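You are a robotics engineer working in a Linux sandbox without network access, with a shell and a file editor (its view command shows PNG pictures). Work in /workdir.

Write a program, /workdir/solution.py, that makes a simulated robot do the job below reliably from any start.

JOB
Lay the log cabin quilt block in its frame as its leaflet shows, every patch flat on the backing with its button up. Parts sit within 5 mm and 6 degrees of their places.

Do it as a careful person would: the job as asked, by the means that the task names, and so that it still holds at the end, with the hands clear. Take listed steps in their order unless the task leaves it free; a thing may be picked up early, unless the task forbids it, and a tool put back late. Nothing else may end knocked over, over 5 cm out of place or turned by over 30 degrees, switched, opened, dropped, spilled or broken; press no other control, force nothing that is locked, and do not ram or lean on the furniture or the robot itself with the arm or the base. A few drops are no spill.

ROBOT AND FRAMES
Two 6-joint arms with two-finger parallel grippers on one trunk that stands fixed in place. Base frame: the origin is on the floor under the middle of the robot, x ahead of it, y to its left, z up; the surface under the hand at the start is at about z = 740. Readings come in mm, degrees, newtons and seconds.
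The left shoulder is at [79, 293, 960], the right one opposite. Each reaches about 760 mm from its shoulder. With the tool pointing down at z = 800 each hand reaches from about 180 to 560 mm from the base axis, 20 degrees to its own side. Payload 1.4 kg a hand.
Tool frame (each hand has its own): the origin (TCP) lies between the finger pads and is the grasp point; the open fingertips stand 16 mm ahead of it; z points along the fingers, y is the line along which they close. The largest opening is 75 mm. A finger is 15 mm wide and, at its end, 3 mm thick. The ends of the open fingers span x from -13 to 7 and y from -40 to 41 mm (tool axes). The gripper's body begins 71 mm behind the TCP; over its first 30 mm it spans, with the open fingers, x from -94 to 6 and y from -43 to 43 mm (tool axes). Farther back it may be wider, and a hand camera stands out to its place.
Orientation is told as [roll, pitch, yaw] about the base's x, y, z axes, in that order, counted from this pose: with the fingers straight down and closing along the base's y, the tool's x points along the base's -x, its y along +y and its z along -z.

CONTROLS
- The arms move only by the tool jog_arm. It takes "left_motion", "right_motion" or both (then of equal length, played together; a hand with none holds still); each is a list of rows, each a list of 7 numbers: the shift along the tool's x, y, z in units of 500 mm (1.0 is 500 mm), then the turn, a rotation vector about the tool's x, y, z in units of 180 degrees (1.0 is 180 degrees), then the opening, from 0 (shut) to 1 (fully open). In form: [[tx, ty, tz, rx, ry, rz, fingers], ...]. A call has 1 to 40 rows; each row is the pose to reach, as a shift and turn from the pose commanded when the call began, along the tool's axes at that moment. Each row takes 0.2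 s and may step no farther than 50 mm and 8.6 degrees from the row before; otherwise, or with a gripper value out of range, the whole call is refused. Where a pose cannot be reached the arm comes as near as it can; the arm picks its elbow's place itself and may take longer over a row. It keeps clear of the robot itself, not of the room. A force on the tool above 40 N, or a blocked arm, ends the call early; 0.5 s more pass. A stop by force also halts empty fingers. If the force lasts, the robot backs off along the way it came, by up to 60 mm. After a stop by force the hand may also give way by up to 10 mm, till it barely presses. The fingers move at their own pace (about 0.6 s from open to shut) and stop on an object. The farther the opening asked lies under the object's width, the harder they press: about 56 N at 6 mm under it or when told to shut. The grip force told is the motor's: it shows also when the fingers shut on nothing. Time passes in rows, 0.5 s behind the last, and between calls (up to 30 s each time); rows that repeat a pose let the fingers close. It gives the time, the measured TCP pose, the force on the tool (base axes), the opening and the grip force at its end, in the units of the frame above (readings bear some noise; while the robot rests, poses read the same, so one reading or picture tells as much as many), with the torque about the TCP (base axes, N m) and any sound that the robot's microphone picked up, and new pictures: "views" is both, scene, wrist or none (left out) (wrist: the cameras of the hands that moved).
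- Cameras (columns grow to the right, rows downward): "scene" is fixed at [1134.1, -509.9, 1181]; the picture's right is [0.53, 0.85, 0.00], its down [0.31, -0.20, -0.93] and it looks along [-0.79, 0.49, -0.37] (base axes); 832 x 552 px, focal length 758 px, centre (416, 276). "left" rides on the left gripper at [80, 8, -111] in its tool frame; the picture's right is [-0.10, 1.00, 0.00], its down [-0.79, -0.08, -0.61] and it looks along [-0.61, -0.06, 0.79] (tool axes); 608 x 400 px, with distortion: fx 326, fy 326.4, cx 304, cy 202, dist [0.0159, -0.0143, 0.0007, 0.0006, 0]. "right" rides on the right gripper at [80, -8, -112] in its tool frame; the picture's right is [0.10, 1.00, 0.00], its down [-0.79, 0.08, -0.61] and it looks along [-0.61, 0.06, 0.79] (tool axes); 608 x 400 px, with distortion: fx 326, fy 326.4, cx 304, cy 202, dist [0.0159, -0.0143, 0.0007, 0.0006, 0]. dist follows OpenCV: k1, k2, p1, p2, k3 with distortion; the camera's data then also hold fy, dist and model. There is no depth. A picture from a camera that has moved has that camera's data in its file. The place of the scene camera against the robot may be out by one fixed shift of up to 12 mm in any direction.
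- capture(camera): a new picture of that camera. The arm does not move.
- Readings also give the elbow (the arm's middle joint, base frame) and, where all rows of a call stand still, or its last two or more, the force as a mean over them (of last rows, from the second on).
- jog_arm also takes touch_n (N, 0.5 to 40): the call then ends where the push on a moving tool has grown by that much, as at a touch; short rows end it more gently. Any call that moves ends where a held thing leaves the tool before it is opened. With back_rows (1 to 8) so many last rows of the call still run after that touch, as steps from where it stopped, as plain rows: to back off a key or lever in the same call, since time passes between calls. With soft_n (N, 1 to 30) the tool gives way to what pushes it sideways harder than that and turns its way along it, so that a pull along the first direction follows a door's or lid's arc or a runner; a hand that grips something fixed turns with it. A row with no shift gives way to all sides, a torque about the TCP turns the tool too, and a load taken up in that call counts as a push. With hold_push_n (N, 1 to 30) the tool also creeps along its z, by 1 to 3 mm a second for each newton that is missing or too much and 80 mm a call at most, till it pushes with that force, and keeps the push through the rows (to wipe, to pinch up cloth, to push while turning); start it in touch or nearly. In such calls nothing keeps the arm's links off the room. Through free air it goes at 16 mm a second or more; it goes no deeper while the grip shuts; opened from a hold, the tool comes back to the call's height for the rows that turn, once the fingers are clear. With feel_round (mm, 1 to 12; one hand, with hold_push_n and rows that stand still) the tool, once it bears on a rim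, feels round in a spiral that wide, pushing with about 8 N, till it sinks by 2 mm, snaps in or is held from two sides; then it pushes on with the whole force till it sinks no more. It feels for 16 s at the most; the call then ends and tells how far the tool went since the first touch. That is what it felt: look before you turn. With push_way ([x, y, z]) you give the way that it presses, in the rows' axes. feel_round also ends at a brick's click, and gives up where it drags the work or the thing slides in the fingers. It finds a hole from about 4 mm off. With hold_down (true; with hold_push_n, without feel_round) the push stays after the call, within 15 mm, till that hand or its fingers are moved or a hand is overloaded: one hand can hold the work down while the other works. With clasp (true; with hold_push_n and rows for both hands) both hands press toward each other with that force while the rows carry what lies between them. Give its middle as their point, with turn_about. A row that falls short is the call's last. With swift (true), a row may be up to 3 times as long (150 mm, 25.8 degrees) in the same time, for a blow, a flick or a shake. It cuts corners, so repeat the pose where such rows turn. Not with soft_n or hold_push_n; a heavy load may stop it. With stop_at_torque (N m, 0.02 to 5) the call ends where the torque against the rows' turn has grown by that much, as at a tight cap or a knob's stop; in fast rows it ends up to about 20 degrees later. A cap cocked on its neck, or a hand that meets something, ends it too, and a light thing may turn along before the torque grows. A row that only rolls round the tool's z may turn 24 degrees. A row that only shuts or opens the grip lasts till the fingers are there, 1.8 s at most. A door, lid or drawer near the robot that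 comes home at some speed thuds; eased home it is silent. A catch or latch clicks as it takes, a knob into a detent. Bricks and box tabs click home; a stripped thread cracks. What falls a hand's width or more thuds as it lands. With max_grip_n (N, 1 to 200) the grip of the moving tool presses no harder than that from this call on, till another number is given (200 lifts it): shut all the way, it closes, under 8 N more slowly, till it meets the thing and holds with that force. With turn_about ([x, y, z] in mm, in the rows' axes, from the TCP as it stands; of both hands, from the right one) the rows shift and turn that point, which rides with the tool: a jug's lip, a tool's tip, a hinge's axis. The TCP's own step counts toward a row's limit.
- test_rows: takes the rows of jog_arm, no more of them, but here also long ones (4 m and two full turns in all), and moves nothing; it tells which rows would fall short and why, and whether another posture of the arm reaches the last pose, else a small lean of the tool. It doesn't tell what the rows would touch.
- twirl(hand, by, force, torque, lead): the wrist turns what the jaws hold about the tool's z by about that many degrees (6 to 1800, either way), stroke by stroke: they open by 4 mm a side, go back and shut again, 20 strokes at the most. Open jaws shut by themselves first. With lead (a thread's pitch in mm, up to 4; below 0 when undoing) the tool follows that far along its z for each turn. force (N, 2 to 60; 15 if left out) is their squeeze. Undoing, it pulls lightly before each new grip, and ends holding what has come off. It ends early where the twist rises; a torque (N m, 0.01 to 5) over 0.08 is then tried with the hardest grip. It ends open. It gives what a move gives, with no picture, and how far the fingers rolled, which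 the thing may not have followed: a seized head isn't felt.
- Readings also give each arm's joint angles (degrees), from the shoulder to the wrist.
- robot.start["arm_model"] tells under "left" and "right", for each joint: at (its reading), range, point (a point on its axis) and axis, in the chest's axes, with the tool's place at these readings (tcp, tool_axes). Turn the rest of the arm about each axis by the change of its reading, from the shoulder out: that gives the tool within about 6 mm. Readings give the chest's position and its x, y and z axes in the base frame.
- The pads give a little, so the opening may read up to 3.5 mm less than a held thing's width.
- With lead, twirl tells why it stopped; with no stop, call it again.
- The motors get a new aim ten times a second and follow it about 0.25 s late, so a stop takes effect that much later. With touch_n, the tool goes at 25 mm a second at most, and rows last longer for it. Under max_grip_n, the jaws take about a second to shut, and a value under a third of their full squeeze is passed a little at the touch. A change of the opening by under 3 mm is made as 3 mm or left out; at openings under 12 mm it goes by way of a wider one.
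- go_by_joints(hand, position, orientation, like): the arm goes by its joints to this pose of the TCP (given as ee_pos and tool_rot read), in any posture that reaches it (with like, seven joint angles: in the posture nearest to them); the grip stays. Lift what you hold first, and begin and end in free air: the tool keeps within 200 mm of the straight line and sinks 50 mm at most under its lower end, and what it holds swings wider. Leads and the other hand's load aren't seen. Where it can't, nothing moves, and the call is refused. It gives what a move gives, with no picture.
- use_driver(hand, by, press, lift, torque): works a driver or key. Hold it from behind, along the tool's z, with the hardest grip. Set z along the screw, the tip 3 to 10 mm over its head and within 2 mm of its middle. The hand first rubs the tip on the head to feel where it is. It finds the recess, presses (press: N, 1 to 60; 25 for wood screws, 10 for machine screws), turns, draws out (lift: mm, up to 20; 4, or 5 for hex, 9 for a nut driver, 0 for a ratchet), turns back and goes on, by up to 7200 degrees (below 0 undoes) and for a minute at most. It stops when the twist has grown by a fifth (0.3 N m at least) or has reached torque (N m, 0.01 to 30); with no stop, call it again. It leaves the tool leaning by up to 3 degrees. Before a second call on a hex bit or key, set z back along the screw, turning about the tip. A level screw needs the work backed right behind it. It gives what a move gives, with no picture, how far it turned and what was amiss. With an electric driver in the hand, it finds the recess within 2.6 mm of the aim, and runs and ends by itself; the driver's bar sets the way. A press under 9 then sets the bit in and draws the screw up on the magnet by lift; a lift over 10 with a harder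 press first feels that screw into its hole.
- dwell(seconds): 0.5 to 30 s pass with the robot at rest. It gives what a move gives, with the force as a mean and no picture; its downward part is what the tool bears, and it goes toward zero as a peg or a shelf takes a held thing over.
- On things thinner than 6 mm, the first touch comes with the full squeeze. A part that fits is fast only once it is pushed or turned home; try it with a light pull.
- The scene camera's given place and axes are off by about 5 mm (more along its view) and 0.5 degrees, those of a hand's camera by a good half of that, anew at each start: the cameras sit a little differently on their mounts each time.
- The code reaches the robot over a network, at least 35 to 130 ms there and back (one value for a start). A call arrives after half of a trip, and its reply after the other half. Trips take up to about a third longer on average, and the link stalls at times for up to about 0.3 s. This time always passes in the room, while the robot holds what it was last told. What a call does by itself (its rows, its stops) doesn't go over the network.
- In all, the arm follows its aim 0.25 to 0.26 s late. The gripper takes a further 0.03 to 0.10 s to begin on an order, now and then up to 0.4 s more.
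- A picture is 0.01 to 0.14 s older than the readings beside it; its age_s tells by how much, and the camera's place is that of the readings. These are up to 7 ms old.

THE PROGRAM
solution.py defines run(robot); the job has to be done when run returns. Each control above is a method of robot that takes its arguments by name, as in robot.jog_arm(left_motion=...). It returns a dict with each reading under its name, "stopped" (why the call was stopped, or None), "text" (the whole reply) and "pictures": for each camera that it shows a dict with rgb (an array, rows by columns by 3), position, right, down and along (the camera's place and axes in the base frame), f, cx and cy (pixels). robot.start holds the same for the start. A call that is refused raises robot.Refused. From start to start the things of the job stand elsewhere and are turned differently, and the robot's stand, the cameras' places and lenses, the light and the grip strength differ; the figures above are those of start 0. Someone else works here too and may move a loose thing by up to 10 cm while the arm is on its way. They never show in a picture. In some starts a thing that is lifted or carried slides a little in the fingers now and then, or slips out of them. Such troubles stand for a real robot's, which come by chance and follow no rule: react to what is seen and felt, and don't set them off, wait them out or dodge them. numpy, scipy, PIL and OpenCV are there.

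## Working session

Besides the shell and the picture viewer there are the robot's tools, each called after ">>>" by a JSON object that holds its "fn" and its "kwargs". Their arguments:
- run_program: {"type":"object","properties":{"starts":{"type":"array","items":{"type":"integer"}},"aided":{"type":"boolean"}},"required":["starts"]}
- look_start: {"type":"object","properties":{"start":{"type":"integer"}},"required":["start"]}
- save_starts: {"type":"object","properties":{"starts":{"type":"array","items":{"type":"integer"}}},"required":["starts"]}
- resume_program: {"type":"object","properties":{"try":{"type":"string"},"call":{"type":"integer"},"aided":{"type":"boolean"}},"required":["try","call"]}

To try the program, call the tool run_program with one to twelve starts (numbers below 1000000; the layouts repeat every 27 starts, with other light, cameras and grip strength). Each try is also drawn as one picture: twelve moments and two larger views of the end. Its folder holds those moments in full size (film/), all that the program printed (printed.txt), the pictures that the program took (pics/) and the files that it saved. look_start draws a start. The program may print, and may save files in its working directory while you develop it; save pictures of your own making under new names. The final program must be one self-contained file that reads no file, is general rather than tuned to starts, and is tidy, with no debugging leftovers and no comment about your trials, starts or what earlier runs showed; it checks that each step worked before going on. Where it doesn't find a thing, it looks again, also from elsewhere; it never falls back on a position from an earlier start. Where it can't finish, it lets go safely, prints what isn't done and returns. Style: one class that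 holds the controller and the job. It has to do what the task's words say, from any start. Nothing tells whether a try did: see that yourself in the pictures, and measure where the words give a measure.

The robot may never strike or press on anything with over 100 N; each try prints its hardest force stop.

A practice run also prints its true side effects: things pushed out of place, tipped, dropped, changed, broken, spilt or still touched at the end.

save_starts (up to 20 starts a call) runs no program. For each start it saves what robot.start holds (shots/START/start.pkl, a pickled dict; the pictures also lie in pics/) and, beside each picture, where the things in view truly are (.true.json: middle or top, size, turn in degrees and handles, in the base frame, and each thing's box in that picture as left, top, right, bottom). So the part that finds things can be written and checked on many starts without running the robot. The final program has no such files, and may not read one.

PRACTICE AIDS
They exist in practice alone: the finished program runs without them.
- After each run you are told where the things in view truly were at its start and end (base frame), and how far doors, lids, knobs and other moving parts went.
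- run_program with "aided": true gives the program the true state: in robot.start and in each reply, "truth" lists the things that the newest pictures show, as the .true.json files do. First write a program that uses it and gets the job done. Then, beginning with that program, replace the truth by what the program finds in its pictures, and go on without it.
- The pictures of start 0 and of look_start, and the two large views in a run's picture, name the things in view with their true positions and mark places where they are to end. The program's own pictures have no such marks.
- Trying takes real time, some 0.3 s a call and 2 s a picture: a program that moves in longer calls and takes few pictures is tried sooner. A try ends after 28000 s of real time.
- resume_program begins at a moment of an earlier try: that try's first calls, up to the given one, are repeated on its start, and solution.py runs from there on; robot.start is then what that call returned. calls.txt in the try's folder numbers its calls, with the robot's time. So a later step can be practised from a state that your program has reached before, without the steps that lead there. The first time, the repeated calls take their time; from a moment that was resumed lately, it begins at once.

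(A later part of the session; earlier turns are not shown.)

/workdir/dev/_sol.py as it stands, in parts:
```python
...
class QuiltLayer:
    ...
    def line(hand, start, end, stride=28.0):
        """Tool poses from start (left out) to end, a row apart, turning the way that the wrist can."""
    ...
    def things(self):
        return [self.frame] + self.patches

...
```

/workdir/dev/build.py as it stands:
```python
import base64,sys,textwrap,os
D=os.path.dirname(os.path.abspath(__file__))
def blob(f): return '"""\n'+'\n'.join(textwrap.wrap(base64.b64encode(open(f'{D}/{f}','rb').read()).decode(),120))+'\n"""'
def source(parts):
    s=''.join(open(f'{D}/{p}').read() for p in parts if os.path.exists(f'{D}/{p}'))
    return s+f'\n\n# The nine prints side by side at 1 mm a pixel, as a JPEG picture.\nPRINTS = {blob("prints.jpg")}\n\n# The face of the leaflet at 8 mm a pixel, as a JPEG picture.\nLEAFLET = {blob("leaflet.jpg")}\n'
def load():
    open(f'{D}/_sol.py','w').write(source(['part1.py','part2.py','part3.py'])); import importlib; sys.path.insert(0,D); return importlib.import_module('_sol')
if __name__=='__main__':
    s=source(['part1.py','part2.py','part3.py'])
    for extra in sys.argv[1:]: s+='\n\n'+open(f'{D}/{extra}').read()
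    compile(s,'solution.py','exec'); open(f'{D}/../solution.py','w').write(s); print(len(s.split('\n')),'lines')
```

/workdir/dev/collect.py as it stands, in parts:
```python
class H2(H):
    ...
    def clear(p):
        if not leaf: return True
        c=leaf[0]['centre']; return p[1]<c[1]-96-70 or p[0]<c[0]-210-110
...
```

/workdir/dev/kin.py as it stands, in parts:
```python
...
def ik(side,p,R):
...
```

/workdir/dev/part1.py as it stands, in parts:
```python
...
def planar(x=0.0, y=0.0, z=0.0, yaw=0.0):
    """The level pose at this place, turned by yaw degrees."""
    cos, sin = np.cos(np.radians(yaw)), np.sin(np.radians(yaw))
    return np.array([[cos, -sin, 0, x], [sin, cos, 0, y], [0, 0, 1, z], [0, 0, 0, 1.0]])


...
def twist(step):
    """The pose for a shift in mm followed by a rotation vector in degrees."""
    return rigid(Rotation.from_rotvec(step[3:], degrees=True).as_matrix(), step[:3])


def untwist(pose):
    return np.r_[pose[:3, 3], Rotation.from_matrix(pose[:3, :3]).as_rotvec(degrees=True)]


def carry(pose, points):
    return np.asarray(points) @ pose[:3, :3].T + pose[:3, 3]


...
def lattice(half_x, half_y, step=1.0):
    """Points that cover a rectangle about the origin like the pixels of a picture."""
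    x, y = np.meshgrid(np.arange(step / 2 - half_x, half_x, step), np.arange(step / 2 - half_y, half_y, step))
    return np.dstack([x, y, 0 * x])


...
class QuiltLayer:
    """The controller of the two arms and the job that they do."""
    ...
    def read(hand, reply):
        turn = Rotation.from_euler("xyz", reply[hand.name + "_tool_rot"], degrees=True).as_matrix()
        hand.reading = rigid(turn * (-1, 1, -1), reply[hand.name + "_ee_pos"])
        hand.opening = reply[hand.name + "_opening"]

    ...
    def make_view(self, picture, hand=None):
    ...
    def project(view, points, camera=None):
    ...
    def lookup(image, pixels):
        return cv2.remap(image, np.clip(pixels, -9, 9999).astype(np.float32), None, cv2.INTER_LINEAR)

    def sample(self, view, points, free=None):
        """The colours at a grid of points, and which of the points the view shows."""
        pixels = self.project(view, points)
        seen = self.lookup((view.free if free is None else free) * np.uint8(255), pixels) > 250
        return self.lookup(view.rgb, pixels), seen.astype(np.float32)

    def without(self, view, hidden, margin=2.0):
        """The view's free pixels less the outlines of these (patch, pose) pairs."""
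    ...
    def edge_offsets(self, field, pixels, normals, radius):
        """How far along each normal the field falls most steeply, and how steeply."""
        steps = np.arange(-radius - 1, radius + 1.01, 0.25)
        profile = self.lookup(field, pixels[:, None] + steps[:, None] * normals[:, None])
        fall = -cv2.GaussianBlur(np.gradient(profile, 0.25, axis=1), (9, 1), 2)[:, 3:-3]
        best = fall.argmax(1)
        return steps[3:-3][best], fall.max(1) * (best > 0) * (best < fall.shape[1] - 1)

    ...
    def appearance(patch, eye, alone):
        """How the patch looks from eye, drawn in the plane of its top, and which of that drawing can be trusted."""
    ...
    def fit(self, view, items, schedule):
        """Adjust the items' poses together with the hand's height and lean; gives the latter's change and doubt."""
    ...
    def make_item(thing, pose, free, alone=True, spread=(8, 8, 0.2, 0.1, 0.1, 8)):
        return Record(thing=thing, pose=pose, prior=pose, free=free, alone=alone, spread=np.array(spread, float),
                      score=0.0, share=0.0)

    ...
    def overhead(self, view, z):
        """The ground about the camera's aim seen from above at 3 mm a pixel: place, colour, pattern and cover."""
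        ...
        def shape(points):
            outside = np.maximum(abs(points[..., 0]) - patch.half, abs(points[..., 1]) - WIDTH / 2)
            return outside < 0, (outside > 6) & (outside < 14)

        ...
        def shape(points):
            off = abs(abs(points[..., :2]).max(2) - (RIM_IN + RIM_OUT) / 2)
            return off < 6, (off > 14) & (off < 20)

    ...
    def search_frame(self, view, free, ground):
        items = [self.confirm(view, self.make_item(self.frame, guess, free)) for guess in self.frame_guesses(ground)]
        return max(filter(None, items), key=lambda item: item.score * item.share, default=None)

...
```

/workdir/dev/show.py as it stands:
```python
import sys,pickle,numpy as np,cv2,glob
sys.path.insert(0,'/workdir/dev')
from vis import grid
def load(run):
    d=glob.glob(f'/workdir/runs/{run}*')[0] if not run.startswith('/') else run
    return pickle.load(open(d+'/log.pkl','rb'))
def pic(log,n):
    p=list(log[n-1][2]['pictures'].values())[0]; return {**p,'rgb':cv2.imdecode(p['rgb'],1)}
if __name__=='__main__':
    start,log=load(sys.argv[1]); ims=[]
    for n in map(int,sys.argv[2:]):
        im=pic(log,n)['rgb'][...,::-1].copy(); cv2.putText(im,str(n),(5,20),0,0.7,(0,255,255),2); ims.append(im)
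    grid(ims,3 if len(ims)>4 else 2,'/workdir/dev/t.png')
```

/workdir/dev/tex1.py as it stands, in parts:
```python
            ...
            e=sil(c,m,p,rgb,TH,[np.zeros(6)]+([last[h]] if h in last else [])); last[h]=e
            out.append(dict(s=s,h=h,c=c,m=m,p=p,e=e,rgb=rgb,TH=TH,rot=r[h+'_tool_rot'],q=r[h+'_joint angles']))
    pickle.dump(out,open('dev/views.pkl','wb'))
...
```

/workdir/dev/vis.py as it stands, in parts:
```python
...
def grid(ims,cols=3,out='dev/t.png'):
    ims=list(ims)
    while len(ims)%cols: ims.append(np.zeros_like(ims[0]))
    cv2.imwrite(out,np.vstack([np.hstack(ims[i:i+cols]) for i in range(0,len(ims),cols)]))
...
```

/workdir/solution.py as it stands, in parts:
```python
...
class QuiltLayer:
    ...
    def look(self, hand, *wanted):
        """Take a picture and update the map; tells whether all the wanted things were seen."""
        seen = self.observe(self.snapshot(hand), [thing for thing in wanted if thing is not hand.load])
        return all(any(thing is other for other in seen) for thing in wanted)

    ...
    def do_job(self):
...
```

View /workdir/dev/t.png

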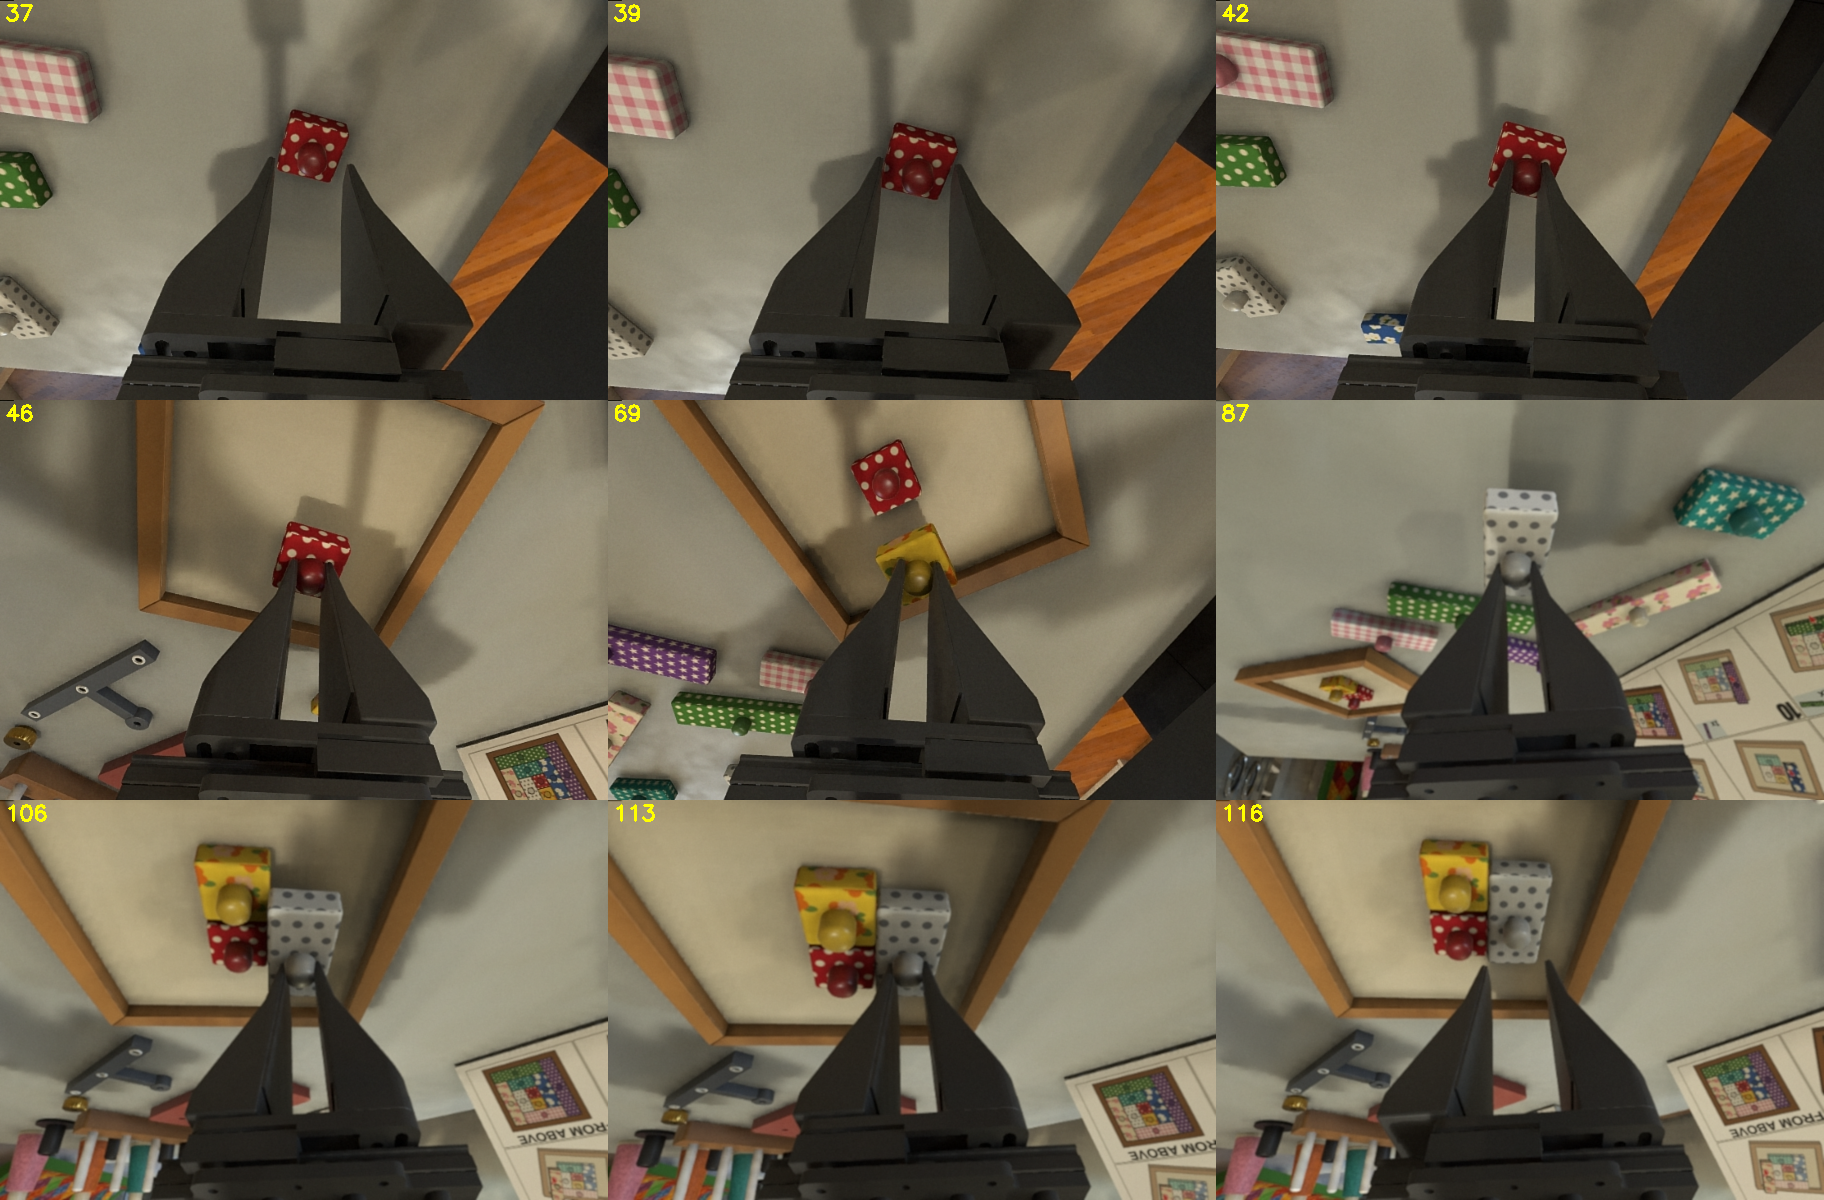

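```bash
cd /workdir; sed -n 296,304p dev/part1.py; cp solution.py runs/010_start23/sol.py; cat > dev/replay.py <<'EOF'
"""Replay a logged run through the code that made it, keeping the state before each look."""
import sys,pickle,copy,glob,os,importlib.util,numpy as np,cv2
sys.path.insert(0,'/workdir/dev')
import show
class Done(BaseException): pass
class Replay:
    class Refused(Exception): pass
    def __init__(s,start,log): s.start,s.rec,s.n=start,log,0
    def __getattr__(s,name):
        def call(**kw):
            if s.n>=len(s.rec): raise Done
            r=dict(s.rec[s.n][2]); s.n+=1; r.setdefault('text','')
            r['pictures']={c:{**p,'rgb':cv2.imdecode(p['rgb'],1)} for c,p in r['pictures'].items()}
            return r
        return call
if __name__=='__main__':
    d=glob.glob(f'/workdir/runs/{sys.argv[1]}*')[0]
    sp=importlib.util.spec_from_file_location('old',d+'/sol.py'); S=importlib.util.module_from_spec(sp); sp.loader.exec_module(S)
    rob=Replay(*show.load(d)); states={}
    class Q(S.QuiltLayer):
        def observe(s,view,wanted=()):
            states[rob.n]=pickle.dumps(({k:v for k,v in vars(s).items() if k in('hands','patches','frame','leaflet')},view.hand.name,[w.name for w in wanted]))
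            return super().observe(view,wanted)
        def probe(s,hand): s.look(hand,s.frame)
    try: Q(rob).do_job()
    except (Done,LookupError): pass
    pickle.dump(states,open(d+'/states.pkl','wb')); print(len(states),rob.n)
EOF
time python dev/replay.py 010
```

```text
        up = np.clip(points @ tip / (tip @ tip + 1e-6), 0, 1)
        button = BUTTON_RADIUS - norm(points - up[..., None] * tip, axis=2)
        image = np.ones(points.shape[:2] + (3,))
        face = cv2.copyMakeBorder(patch.print, *[margin] * 4, cv2.BORDER_REPLICATE)
        for depth, colour in ((solid, patch.print.mean((0, 1)) * 0.55), (inside, face),
                              (button, patch.print[15, patch.length // 2])):
            image += np.clip(depth + 0.5, 0, 1)[..., None] * (colour - image)
        area = solid > -4 if alone else inside > 1
        return np.float32(image), np.float32(area), np.float32(button < -1.5)
Trying again: the frame was not where expected.
Trying again: the frame was not where expected.
Trying again: the frame was not where expected.
59 176
real	0m41.347s
user	0m42.051s
sys	0m0.666s
```

```bash
cd /workdir; cat > dev/case.py <<'EOF'
import sys,pickle,glob,numpy as np,cv2
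sys.path.insert(0,'/workdir/dev')
import build,show; S=build.load()
from vis import grid
from types import SimpleNamespace as NS
np.set_printoptions(precision=2,suppress=True,linewidth=200)
_c={}
def data(run):
    if run not in _c:
        d=glob.glob(f'/workdir/runs/{run}*')[0]; _c.clear(); _c[run]=(*show.load(d),pickle.load(open(d+'/states.pkl','rb')))
    return _c[run]
def case(run,n,cls=None):
    start,log,states=data(run); q=(cls or S.QuiltLayer)(NS(start=start)); st,name,wanted=pickle.loads(states[n])
    vars(q).update(st); hand=[h for h in q.hands if h.name==name][0]
    view=q.make_view(show.pic(log,n),hand)
    return q,hand,view,[t for t in q.things() if t.name in wanted]
def big(im,k=6): return cv2.resize(np.uint8(np.clip(im[...,::-1]*150,0,255)),None,fx=k,fy=k,interpolation=cv2.INTER_NEAREST)
EOF
cat > dev/t1.py <<'EOF'
from case import *
ims=[]
for n in (39,42,46,62,65,69):
    q,h,v,w=case('010',n); p=h.load or w[0]
    g=v.camera@np.linalg.inv(h.mount)@h.grip if h.load else p.pose
    it=q.make_item(p,g,v.free,spread=(2,2,2,4,4,4)); q.fit(v,[it],(3,2,1.5,1,1))
    print(n,it.score,it.share,S.untwist(np.linalg.inv(g)@it.pose))
    model,area,plain=q.appearance(p,S.carry(np.linalg.inv(it.pose),v.camera[:3,3]),True)
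    im,seen=q.sample(v,S.carry(it.pose,S.lattice(area.shape[1]/2,area.shape[0]/2)))
    m=(seen*area*plain)[...,None]
    ims.append(np.vstack([big(im,4),big(im*(0.3+0.7*m),4),big(model*(0.3+0.7*m),4)]))
grid(ims,6,'/workdir/dev/t.png')
EOF
cd dev; python t1.py
```

```text
39 0.8346817 0.7928621 [-0.1  -0.28 -0.17  0.22 -0.76 -0.15]
42 0.67948467 0.7208158 [-0.96 -0.39 -2.62  0.18 -2.96 -0.43]
46 0.6904938 0.7069086 [-1.28 -0.95 -2.72 -0.74  0.05  0.62]
62 0.7145799 0.79236114 [-0.01  0.1  -0.89 -1.89 -1.59  1.34]
65 0.55340606 0.73478264 [ 0.92 -0.95 -0.45  1.95  0.41  1.85]
69 0.49875855 0.7108183 [-0.22  1.99 -1.16 -7.69  1.45  2.43]
```

View /workdir/dev/t.png

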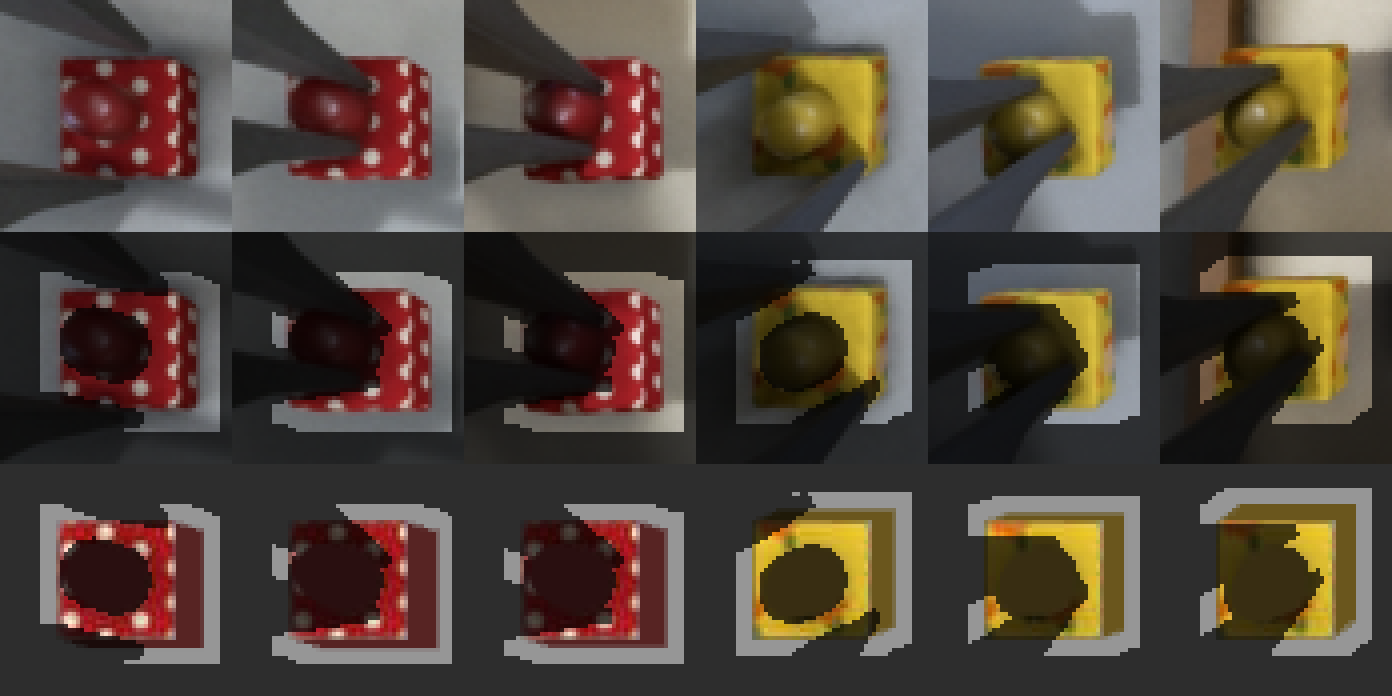

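```bash
cd /workdir/dev; cat kin.py | head -60; cat > t2.py <<'EOF'
from case import *
start,log,st=data('010')
class H: pass
hs={}
for nm in('left','right'):
    h=H(); h.name=nm; S.QuiltLayer.read(h,start); h.cmd=h.reading; hs[nm]=h
for n,(name,kw,r) in enumerate(log,1):
    nm='left' if 'left_motion' in kw else 'right'; h=hs[nm]; rows=np.array(kw[nm+'_motion']); last=rows[-1]
    prev=h.reading; pc=h.cmd
    h.cmd=h.cmd@S.twist(np.r_[last[:3]*500,last[3:6]*180]); S.QuiltLayer.read(h,r)
    if 76<=n<=116: print(n,len(rows),'dcmd',h.cmd[:3,3]-pc[:3,3],'dread',h.reading[:3,3]-prev[:3,3],'off',h.cmd[:3,3]-h.reading[:3,3],'F',np.array(r[nm+'_wrist_force']),r['clock'])
EOF
python t2.py
```

```text
import numpy as np
from scipy.spatial.transform import Rotation as Rot
R0=np.diag([-1.,1,-1])
def rpy2R(r): return Rot.from_euler('xyz',r,degrees=True).as_matrix()@R0
def tool(yaw,tilt): return Rot.from_euler('z',yaw,degrees=True).as_matrix()@Rot.from_euler('y',-tilt,degrees=True).as_matrix()@R0
def ik(side,p,R):
    base=np.array([60,300*side,960.])
    x,y,z=R.T
    W=p-166.6*z-44*x-base
    az=np.arctan2(W[1],W[0]); r=np.hypot(W[0],W[1])
    e=np.array([np.cos(az),np.sin(az),0]); t=np.array([-e[1],e[0],0])
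    s=np.arctan2(z@e,z[2]) % (2*np.pi)
    lean=np.degrees(np.arcsin(z@t))
    u=np.array([np.sin(s),np.cos(s)])
    P=np.array([r-20,W[2]])-73.8*u
    d=np.hypot(*P)
    n=np.cos(s)*e-np.sin(s)*np.array([0,0,1.])
    roll=np.degrees(np.arctan2(np.cross(n,x)@z,n@x))
    c=(d*d-264**2-252.2**2)/(2*264*252.2)
    b=np.degrees(np.arccos(np.clip(c,-1,1)))
    q2=np.degrees(np.arctan2(P[0],P[1])-np.arctan2(252.2*np.sin(np.radians(b)),264+252.2*np.cos(np.radians(b))))
    q4=b+13.77
    return d,np.array([np.degrees(az),q2,q4,np.degrees(s)-q2-q4,lean,roll])
if __name__=='__main__':
    print(ik(-1,np.array([317.3,-105.3,981.8]),rpy2R([0.4,-0.1,0])))
    print(ik(1,np.array([355.3, 171.7, 958.9]),rpy2R([-0.3,-0.1,0])))
    print('yaw rel',[t for t in range(-30,51,10)])
    for yaw in range(0,181,15):
        row=[]
        for tilt in range(-30,51,10):
            best=0
            for r in range(300,800,2):
                d,q=ik(-1,np.array([60+r,-300,765.]),tool(yaw,tilt))
                if d<510 and abs(q[5])<116 and abs(q[3])<87: best=r
            row.append(best)
        print(yaw,row)
76 17 dcmd [   9.75 -235.85  198.56] dread [   8.7 -232.8  198.5] off [ 1.5  -2.81  4.1 ] F [ 0.4 -0.2 -0.4] 173.6
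77 17 dcmd [ 100.46 -106.72 -273.21] dread [ 100.8 -105.1 -268.4] off [ 0.96 -1.32 -2.11] F [-1.8  1.1  0.4] 178.0
78 1 dcmd [0. 0. 0.] dread [0. 0. 0.] off [ 0.96 -1.32 -2.11] F [-2.   0.2  0.3] 178.8
79 1 dcmd [ 8.39 -3.17  0.  ] dread [ 8.4 -4.4 -0.4] off [ 0.95 -0.1  -1.71] F [-0.1  0.3  0.1] 180.5
80 4 dcmd [ -0.01   1.23 -28.36] dread [  0.5  -0.5 -25.9] off [ 0.43  1.63 -4.17] F [-3.1  0.1  0.9] 181.9
81 1 dcmd [-0.51  1.73 -2.46] dread [ 0.4  1.7 -2.4] off [-0.48  1.66 -4.24] F [-0.1 -0.1  0.6] 182.8
82 1 dcmd [ 0. -0.  0.] dread [0.  0.  0.1] off [-0.48  1.66 -4.34] F [ 0.8 -0.2  0. ] 183.6
83 3 dcmd [ -1.22   1.61 -17.77] dread [ -0.2   1.1 -16.8] off [-1.5   2.17 -5.3 ] F [0.  0.7 0.8] 185.4
84 1 dcmd [0. 0. 0.] dread [0.1 0.  0.1] off [-1.6   2.17 -5.4 ] F [0.  0.  1.1] 186.3
85 4 dcmd [0. 0. 0.] dread [ 0.   0.2 -1. ] off [-1.6   1.97 -4.4 ] F [-0.4 -1.4  0.9] 188.5
86 5 dcmd [ 0.  0. 48.] dread [-4.5  0.7 39.9] off [2.9  1.27 3.7 ] F [ 0.6 -0.2 -2.5] 190.1
87 1 dcmd [0. 0. 0.] dread [-0.1  0.4 -0.4] off [3.   0.87 4.1 ] F [ 0.1  0.2 -0.2] 190.9
88 17 dcmd [ -55.72 -330.98    7.15] dread [ -54.8 -329.5   14.6] off [ 2.08 -0.62 -3.35] F [-2.5  1.8 -0.8] 195.5
89 1 dcmd [0. 0. 0.] dread [-0.1  0.  -0.2] off [ 2.18 -0.62 -3.15] F [-1.6  2.1  0.1] 196.3
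90 2 dcmd [  1.16  -7.82 -10.27] dread [  2.8  -5.7 -10.6] off [ 0.55 -2.73 -2.81] F [-5.1  5.1  0.2] 197.7
91 1 dcmd [-1.64 -2.12  0.33] dread [-1.9 -3.4 -0.3] off [ 0.81 -1.45 -2.18] F [-1.7  2.1 -0.2] 198.5
92 2 dcmd [  0.26   1.28 -15.37] dread [ -0.4   0.8 -16.7] off [ 1.47 -0.97 -0.85] F [-1.8  2.7  0.2] 199.5
93 1 dcmd [0.66 0.48 1.33] dread [0.5 0.8 1.4] off [ 1.64 -1.29 -0.92] F [-2.8  3.1  0. ] 200.3
94 1 dcmd [ 0. -0.  0.] dread [ 0.  -0.1  0.1] off [ 1.64 -1.19 -1.02] F [-0.6  1.8  0.5] 201.2
95 1 dcmd [ 0.02 -1.48  0.37] dread [ 1.4 -1.8  0.1] off [ 0.26 -0.86 -0.75] F [-2.1  2.5  0.1] 202.1
96 1 dcmd [-1.38  0.32  0.27] dread [ 0.3 -0.3  1.3] off [-1.41 -0.24 -1.79] F [ 1.   0.4 -0.2] 202.9
97 1 dcmd [-1.68  0.62 -1.03] dread [-2.   1.1 -4.1] off [-1.09 -0.71  1.28] F [ 2.1 -1.5 -0.1] 203.7
98 1 dcmd [ 0.32 -0.48  3.07] dread [-1.3  1.2 -0.3] off [ 0.53 -2.39  4.64] F [-4.   4.3 -0.6] 204.5
99 1 dcmd [ 0. -0. -0.] dread [-0.2 -0.2  0.3] off [ 0.73 -2.19  4.34] F [ 0.2  0.6 -1.1] 205.3
100 1 dcmd [0.43 0.61 3.2 ] dread [1.7 0.8 2.8] off [-0.54 -2.38  4.74] F [ 5.9 -7.3 -1.4] 206.3
101 1 dcmd [-1.27 -0.19  0.4 ] dread [-2.5 -1.4  1.8] off [ 0.68 -1.17  3.34] F [ 5.1 -7.1 -0.8] 207.2
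102 1 dcmd [ 1.23  1.21 -1.4 ] dread [ 1.6  1.7 -1.1] off [ 0.31 -1.66  3.03] F [-2.8  2.6 -0.3] 208.0
103 1 dcmd [ 0. -0. -0.] dread [-0.3 -0.3  0.4] off [ 0.61 -1.36  2.63] F [-0.1 -1.1 -0.3] 208.8
104 1 dcmd [ 2.68 -1.4  -0.87] dread [ 1.5 -3.7  4.2] off [ 1.79  0.94 -2.44] F [ 4.  -5.2 -1. ] 209.7
105 1 dcmd [ 1.18  2.3  -5.07] dread [ 1.4  2.3 -4.5] off [ 1.57  0.94 -3.01] F [-2.3  2.   0. ] 210.6
106 1 dcmd [-0.  0.  0.] dread [0.1 0.  0.1] off [ 1.47  0.94 -3.11] F [-1.3  2.5 -0.2] 211.4
107 3 dcmd [  0.39   0.65 -16.9 ] dread [  0.4   0.1 -15.2] off [ 1.46  1.49 -4.81] F [-0.1 -1.8  1.1] 212.7
108 1 dcmd [-0.01  0.55 -1.7 ] dread [ 0.   0.  -0.7] off [ 1.45  2.04 -5.81] F [-2.7  2.2  0.1] 213.5
109 1 dcmd [-3.63 -2.9  -1.  ] dread [-1.1 -1.6  0.4] off [-1.08  0.74 -7.2 ] F [-0.4  0.6  0.4] 214.3
110 1 dcmd [-2.53 -1.3  -1.4 ] dread [-1.  -1.2  0. ] off [-2.61  0.65 -8.6 ] F [0.3 0.2 2.4] 215.1
111 1 dcmd [-1.53 -0.1  -1.39] dread [-0.1 -0.3  0.1] off [ -4.04   0.85 -10.09] F [ 2.4 -2.9  3.5] 215.9
112 2 dcmd [-0.73  0.06 -4.74] dread [-0.1  0.  -0.6] off [ -4.66   0.91 -14.23] F [-1.6  1.8  4.3] 217.0
113 1 dcmd [-0.  0.  0.] dread [0.  0.1 0. ] off [ -4.66   0.81 -14.23] F [ 1.9 -0.4  3.8] 217.8
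114 4 dcmd [-0.  0.  0.] dread [ 0.4  0.6 -0.5] off [ -5.06   0.21 -13.73] F [-1.9  1.8  2.6] 219.5
115 5 dcmd [-0.  0. 48.] dread [-4.1  3.2 30.1] off [-0.96 -2.99  4.17] F [-6.1  6.7  0.2] 221.1
116 1 dcmd [ 0. -0.  0.] dread [-0.8 -1.2  0.4] off [-0.16 -1.79  3.77] F [-0.1  1.4 -0.8] 221.9
```

```bash
cd /workdir/dev; cat > jl.py <<'EOF'
from case import *
import kin
def seq(run):
    start,log=show.load(run)
    class H: pass
    hs={}
    for nm in('left','right'):
        h=H(); h.name=nm; S.QuiltLayer.read(h,start); h.cmd=h.reading; hs[nm]=h
    out=[]
    for n,(name,kw,r) in enumerate(log,1):
        if name!='jog_arm': continue
        nm='left' if 'left_motion' in kw else 'right'; h=hs[nm]; rows=np.array(kw[nm+'_motion']); side=1 if nm=='left' else -1
        Q=lambda p:kin.ik(side,p[:3,3],p[:3,:3])[1]
        path=[h.cmd]+[h.cmd@S.twist(np.r_[w[:3]*500,w[3:6]*180]) for w in rows]
        prev=Q(h.reading); h.cmd=path[-1]; S.QuiltLayer.read(h,r)
        out.append(NS(n=n,hand=nm,path=np.array([Q(p) for p in path]),prev=prev,q=Q(h.reading),j=np.array(r[nm+'_joint angles']),cmd=h.cmd,read=h.reading,F=np.array(r[nm+'_wrist_force'])))
    return out
if __name__=='__main__':
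    import matplotlib; matplotlib.use('Agg'); import matplotlib.pyplot as P
    s=seq(sys.argv[1]); f,ax=P.subplots(2,6,figsize=(18,7))
    for k,nm in enumerate(('left','right')):
        c=[x for x in s if x.hand==nm and x.read[2,3]>783]
        for j in range(6):
            d=np.array([x.q[j]-x.prev[j] for x in c]); lag=np.array([x.path[-1,j]-x.q[j] for x in c])
            ax[k,j].scatter(np.arcsinh(d/0.1),lag,c=[x.n for x in c],s=12); ax[k,j].grid(); ax[k,j].set_title(f'{nm} J{j+1}')
    P.tight_layout(); P.savefig('t.png',dpi=85)
EOF
python jl.py 010
```

```text
Traceback (most recent call last):
  File "/workdir/dev/jl.py", line 19, in <module>
    import matplotlib; matplotlib.use('Agg'); import matplotlib.pyplot as P
    ^^^^^^^^^^^^^^^^^
ModuleNotFoundError: No module named 'matplotlib'
```

View /workdir/dev/t.png

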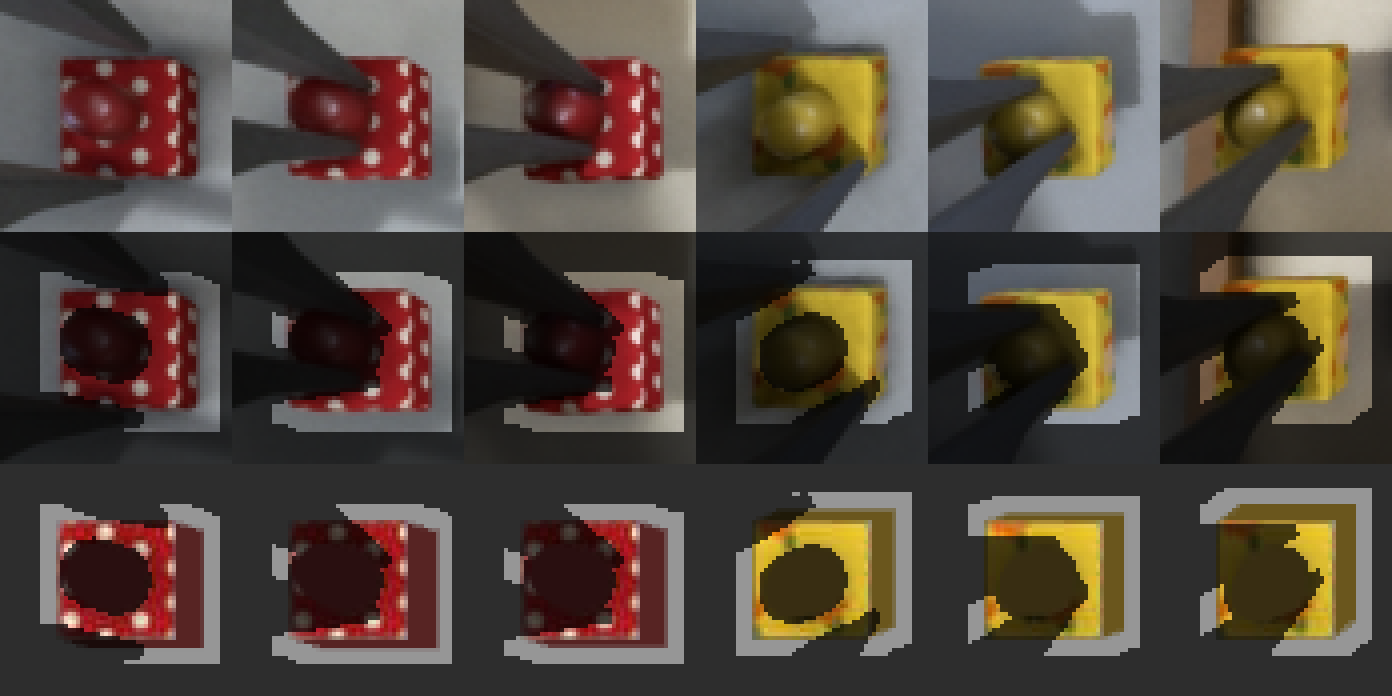

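```bash
cd /workdir/dev; cat > plot.py <<'EOF'
import numpy as np,cv2
def scatter(x,y,title='',xr=None,yr=None,size=(300,280),col=None,xs=1,ys=0.2):
    W,H=size; im=np.full((H,W,3),255,np.uint8); x=np.asarray(x); y=np.asarray(y)
    xr=xr or (x.min()-1e-6,x.max()+1e-6); yr=yr or (y.min()-1e-6,y.max()+1e-6)
    X=lambda v:int((v-xr[0])/(xr[1]-xr[0])*(W-1)); Y=lambda v:int((yr[1]-v)/(yr[1]-yr[0])*(H-1))
    for v in np.arange(np.ceil(xr[0]/xs),xr[1]/xs)*xs: cv2.line(im,(X(v),0),(X(v),H),(120,)*3 if abs(v)<1e-9 else (225,)*3)
    for v in np.arange(np.ceil(yr[0]/ys),yr[1]/ys)*ys: cv2.line(im,(0,Y(v)),(W,Y(v)),(120,)*3 if abs(v)<1e-9 else (225,)*3); cv2.putText(im,f'{v:.2g}' if abs(v)>1e-9 else '0',(0,Y(v)),0,0.3,(0,0,0))
    for i,(a,b) in enumerate(zip(x,y)): cv2.circle(im,(X(a),Y(b)),2,(200,0,0) if col is None else col[i],-1)
    cv2.putText(im,title,(40,12),0,0.45,(0,0,200)); cv2.rectangle(im,(0,0),(W-1,H-1),(0,0,0)); return im
EOF
python - <<'EOF'
import re
s=open('/workdir/dev/jl.py').read()
s=s[:s.index("    import matplotlib")]+'''    from plot import scatter
    s=seq(sys.argv[1]); ims=[]
    for k,nm in enumerate(('left','right')):
        c=[x for x in s if x.hand==nm and x.read[2,3]>783]
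        for j in range(6):
            d=np.array([x.q[j]-x.prev[j] for x in c]); lag=np.array([x.path[-1,j]-x.q[j] for x in c])
            ims.append(scatter(np.arcsinh(d/0.1),lag,f'{nm} J{j+1}',(-7,7),(-1,1),(260,300)))
    grid(ims,6,'t.png')
'''
open('/workdir/dev/jl.py','w').write(s)
EOF
python jl.py 010
```

```text
(no output)
```

View /workdir/dev/t.png

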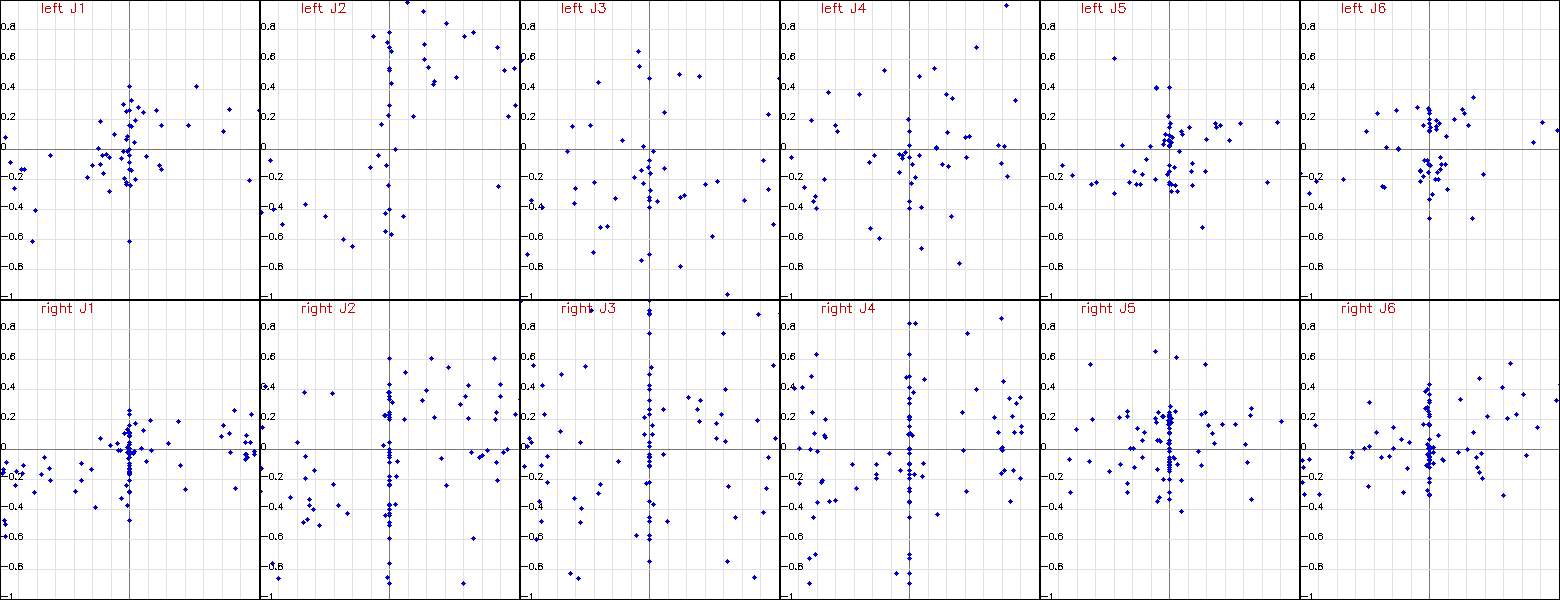

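```bash
cd /workdir/dev; python - <<'EOF'
from jl import *
for x in seq('010'):
    if 88<=x.n<=108: print(x.n,'dcmd',x.path[-1]-x.path[0],'dq',x.q-x.prev,'lag',x.path[-1]-x.q)
EOF
```

```text
88 dcmd [-41.2   22.29 -40.61  10.56  17.65 -57.36] dq [-41.03  20.52 -39.05   9.56  17.28 -57.11] lag [ 0.08  1.32 -1.79  0.97  0.18 -0.16]
89 dcmd [0. 0. 0. 0. 0. 0.] dq [-0.01 -0.01  0.06 -0.05  0.   -0.01] lag [ 0.09  1.33 -1.85  1.02  0.18 -0.15]
90 dcmd [-0.76  3.37 -4.13  1.51  2.32 -5.33] dq [-0.48  3.5  -4.32  1.85  2.33 -5.28] lag [-0.19  1.2  -1.67  0.68  0.17 -0.2 ]
91 dcmd [-0.29 -0.24  0.44 -0.49  0.05 -0.05] dq [-0.37  0.41 -0.7   0.29 -0.   -0.25] lag [-0.11  0.55 -0.52 -0.1   0.22  0.01]
92 dcmd [ 0.08  0.38  2.88 -3.55  0.05  0.21] dq [-0.01  0.32  3.32 -4.03  0.13 -0.07] lag [-0.02  0.61 -0.97  0.38  0.14  0.28]
93 dcmd [ 0.09  0.06 -0.44  0.48 -0.08  0.28] dq [ 0.02  0.01 -0.38  0.51  0.16  0.29] lag [ 0.05  0.65 -1.03  0.34 -0.09  0.27]
94 dcmd [ 0.  0. -0.  0.  0.  0.] dq [-0.02 -0.1   0.19 -0.18  0.03 -0.01] lag [ 0.06  0.75 -1.22  0.53 -0.12  0.27]
95 dcmd [-0.2   0.22 -0.49  0.21  0.45 -0.56] dq [ 0.01  0.53 -1.03  0.37 -0.08  0.02] lag [-0.14  0.44 -0.69  0.37  0.41 -0.3 ]
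96 dcmd [-0.21 -0.32  0.54 -0.15  0.53 -0.58] dq [-0.19 -0.05 -0.21  0.21  0.78 -0.63] lag [-0.16  0.17  0.06  0.01  0.16 -0.25]
97 dcmd [-0.02 -0.27  0.75 -0.37 -0.25  0.06] dq [-0.13 -0.07  1.04 -0.73  0.16 -0.05] lag [-0.05 -0.04 -0.23  0.37 -0.24 -0.14]
98 dcmd [ 0.11 -0.21 -0.3   0.36 -0.4   0.11] dq [ 0.1  -0.12  0.25  0.18 -0.42  0.07] lag [-0.05 -0.12 -0.78  0.54 -0.22 -0.1 ]
99 dcmd [-0.  0.  0.  0.  0. -0.] dq [-0.03 -0.01 -0.04  0.06  0.01 -0.03] lag [-0.02 -0.11 -0.74  0.49 -0.23 -0.07]
100 dcmd [ 0.15 -0.9   1.08 -0.7  -0.23 -0.01] dq [ 0.27 -0.36  0.09  0.01 -0.23 -0.01] lag [-0.13 -0.65  0.25 -0.22 -0.23 -0.07]
101 dcmd [-0.12 -0.54  0.98 -0.7   0.    0.  ] dq [-0.26 -0.58  0.74 -0.4  -0.16  0.06] lag [ 0.01 -0.6   0.49 -0.53 -0.07 -0.13]
102 dcmd [ 0.14  0.04  0.25 -0.31  0.16 -0.06] dq [ 0.25  0.01  0.24 -0.25  0.02 -0.05] lag [-0.1  -0.57  0.5  -0.59  0.08 -0.15]
103 dcmd [ 0.  0.  0. -0. -0.  0.] dq [-0.04 -0.02 -0.05  0.07 -0.02  0.05] lag [-0.06 -0.55  0.55 -0.66  0.1  -0.2 ]
104 dcmd [ 0.02  0.94 -1.6   0.71  0.32 -0.06] dq [-0.23  0.17 -1.21  0.49  0.36 -0.25] lag [ 0.19  0.22  0.16 -0.45  0.06 -0.  ]
105 dcmd [ 0.25  0.79 -0.43  0.24 -0.03  0.19] dq [ 0.28  0.55 -0.09 -0.06 -0.03  0.04] lag [ 0.16  0.45 -0.19 -0.16  0.06  0.15]
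106 dcmd [-0. -0.  0. -0.  0. -0.] dq [ 0.01  0.01 -0.05  0.03 -0.    0.01] lag [ 0.15  0.44 -0.14 -0.19  0.06  0.15]
107 dcmd [ 0.07  1.49  1.04 -2.32  0.    0.03] dq [ 0.03  1.09  1.49 -2.68  0.01  0.04] lag [ 0.2   0.85 -0.58  0.16  0.05  0.13]
108 dcmd [ 0.04  0.38 -0.4   0.33 -0.01 -0.01] dq [-0.01  0.31 -0.47  0.38  0.06 -0.03] lag [ 0.25  0.92 -0.51  0.11 -0.02  0.16]
```

```bash
cd /workdir/dev; sed -i 's/^BACKING, RIM_TOP, RIM_IN, RIM_OUT = .*/BACKING, RIM_TOP, RIM_IN, RIM_OUT = 8.0, 10.0, 75.7, 89.5/' part1.py; cat > t3.py <<'EOF'
from case import *
from scipy.optimize import least_squares
run=sys.argv[1]; obs=[]
for n in map(int,sys.argv[2:]):
    q,h,v,w=case(run,n)
    free=q.without(v,[(p,p.pose) for p in q.patches if p.pose is not None and p is not h.load]+([(h.load,v.camera@np.linalg.inv(h.mount)@h.grip)] if h.load else []),5)
    it=q.search_frame(v,free,q.overhead(v,750))
    if not it: print(n,'none'); continue
    pose=it.pose; eye=S.carry(np.linalg.inv(pose),v.camera[:3,3]); rows=[]
    for side in range(4):
        T=S.planar(yaw=90*side)
        for half,sign,foot in((S.RIM_OUT,1,-S.BACKING),(S.RIM_IN,-1,0)):
            shows=sign*(eye@T[:3,0]-half)>0; kind=(0 if sign>0 else 2)+int(shows)
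            ys=np.arange(8-half,half-7,3.); P=S.carry(pose@T,[(half,y,foot if shows else S.RIM_TOP) for y in ys])
            px=q.project(v,P); al=q.project(v,P+(pose@T)[:3,1])-px; nr=al[:,::-1]*(1,-1); nr/=np.linalg.norm(nr,axis=1,keepdims=True)
            nr*=np.sign(((q.project(v,P+sign*(pose@T)[:3,0])-px)*nr).sum(1))[:,None]
            ok=q.lookup(free*np.uint8(255),px[:,None]+np.array([-6,0,6])[:,None]*nr[:,None]).min(1)>250
            m,f=q.edge_offsets(v.rgb[...,0]-1.25*v.rgb[...,2],px,nr,4); ok&=f>0.03
            rows+=[(side,kind,y,*(p+a*k),*k) for y,p,a,k in zip(ys[ok],px[ok],m[ok],nr[ok])]
    obs.append((q,v,pose,np.array(rows))); print(n,[int((np.array(rows)[:,1]==k).sum()) for k in range(4)],it.score)
def res(x,detail=False):
    inn,top,back,bias=x[:4]; out=[]
    for i,(q,v,pose,r) in enumerate(obs):
        k=r[:,1].astype(int); half=np.array([89.5,89.5,inn,inn])[k]; z=np.array([top,0,top,back])[k]-8
        c=(half+1j*r[:,2])*1j**r[:,0]; P=S.carry(pose@S.twist(x[4+6*i:10+6*i]),np.c_[c.real,c.imag,z])
        out.append(((q.project(v,P)-r[:,3:5])*r[:,5:7]).sum(1)+bias)
    return np.concatenate(out)
for fix in ([],[3],[1,2],[1,2,3]):
    x0=np.r_[75.7,18,8,0,np.zeros(6*len(obs))]
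    r=least_squares(lambda x:np.r_[res(x),100*(x-x0)[fix]],x0,loss='soft_l1',f_scale=0.3); print(fix,r.x[:4],np.median(abs(res(r.x))))
print(r.x[4:].reshape(-1,6))
EOF
python t3.py 010 46 69 89 99 113 116 133 141
```

```text
46 [113, 0, 7, 102] 1.0
69 [102, 0, 0, 87] 1.0
89 none
99 [114, 0, 9, 105] 0.9289617486338798
113 [107, 0, 17, 98] 0.7318435754189944
116 [123, 0, 0, 107] 0.9162011173184358
133 [115, 0, 0, 94] 1.0
141 [122, 0, 0, 114] 0.9247311827956989
[] [75.41 23.94 14.93 -0.07] 0.122220094883804
[3] [75.46 17.69  8.75 -0.  ] 0.12094372275529491
[1, 2] [75.35 18.    8.   -0.58] 0.1472142369887393
[1, 2, 3] [75.94 17.95  8.05 -0.01] 0.149332663380063
[[ 0.15 -0.15 -0.75  0.11  0.4  -0.06]
 [ 0.13  0.14 -0.98  0.09  0.12  0.16]
 [ 0.19 -0.11 -0.86 -0.21  0.39 -0.09]
 [ 0.36 -0.32 -1.25 -0.11  0.58 -0.21]
 [ 0.1  -0.04 -1.28 -0.1   0.2  -0.03]
 [-0.21  0.27 -0.36 -0.08 -0.37 -0.11]
 [-0.2   0.28 -0.54 -0.32 -0.34 -0.  ]]
```

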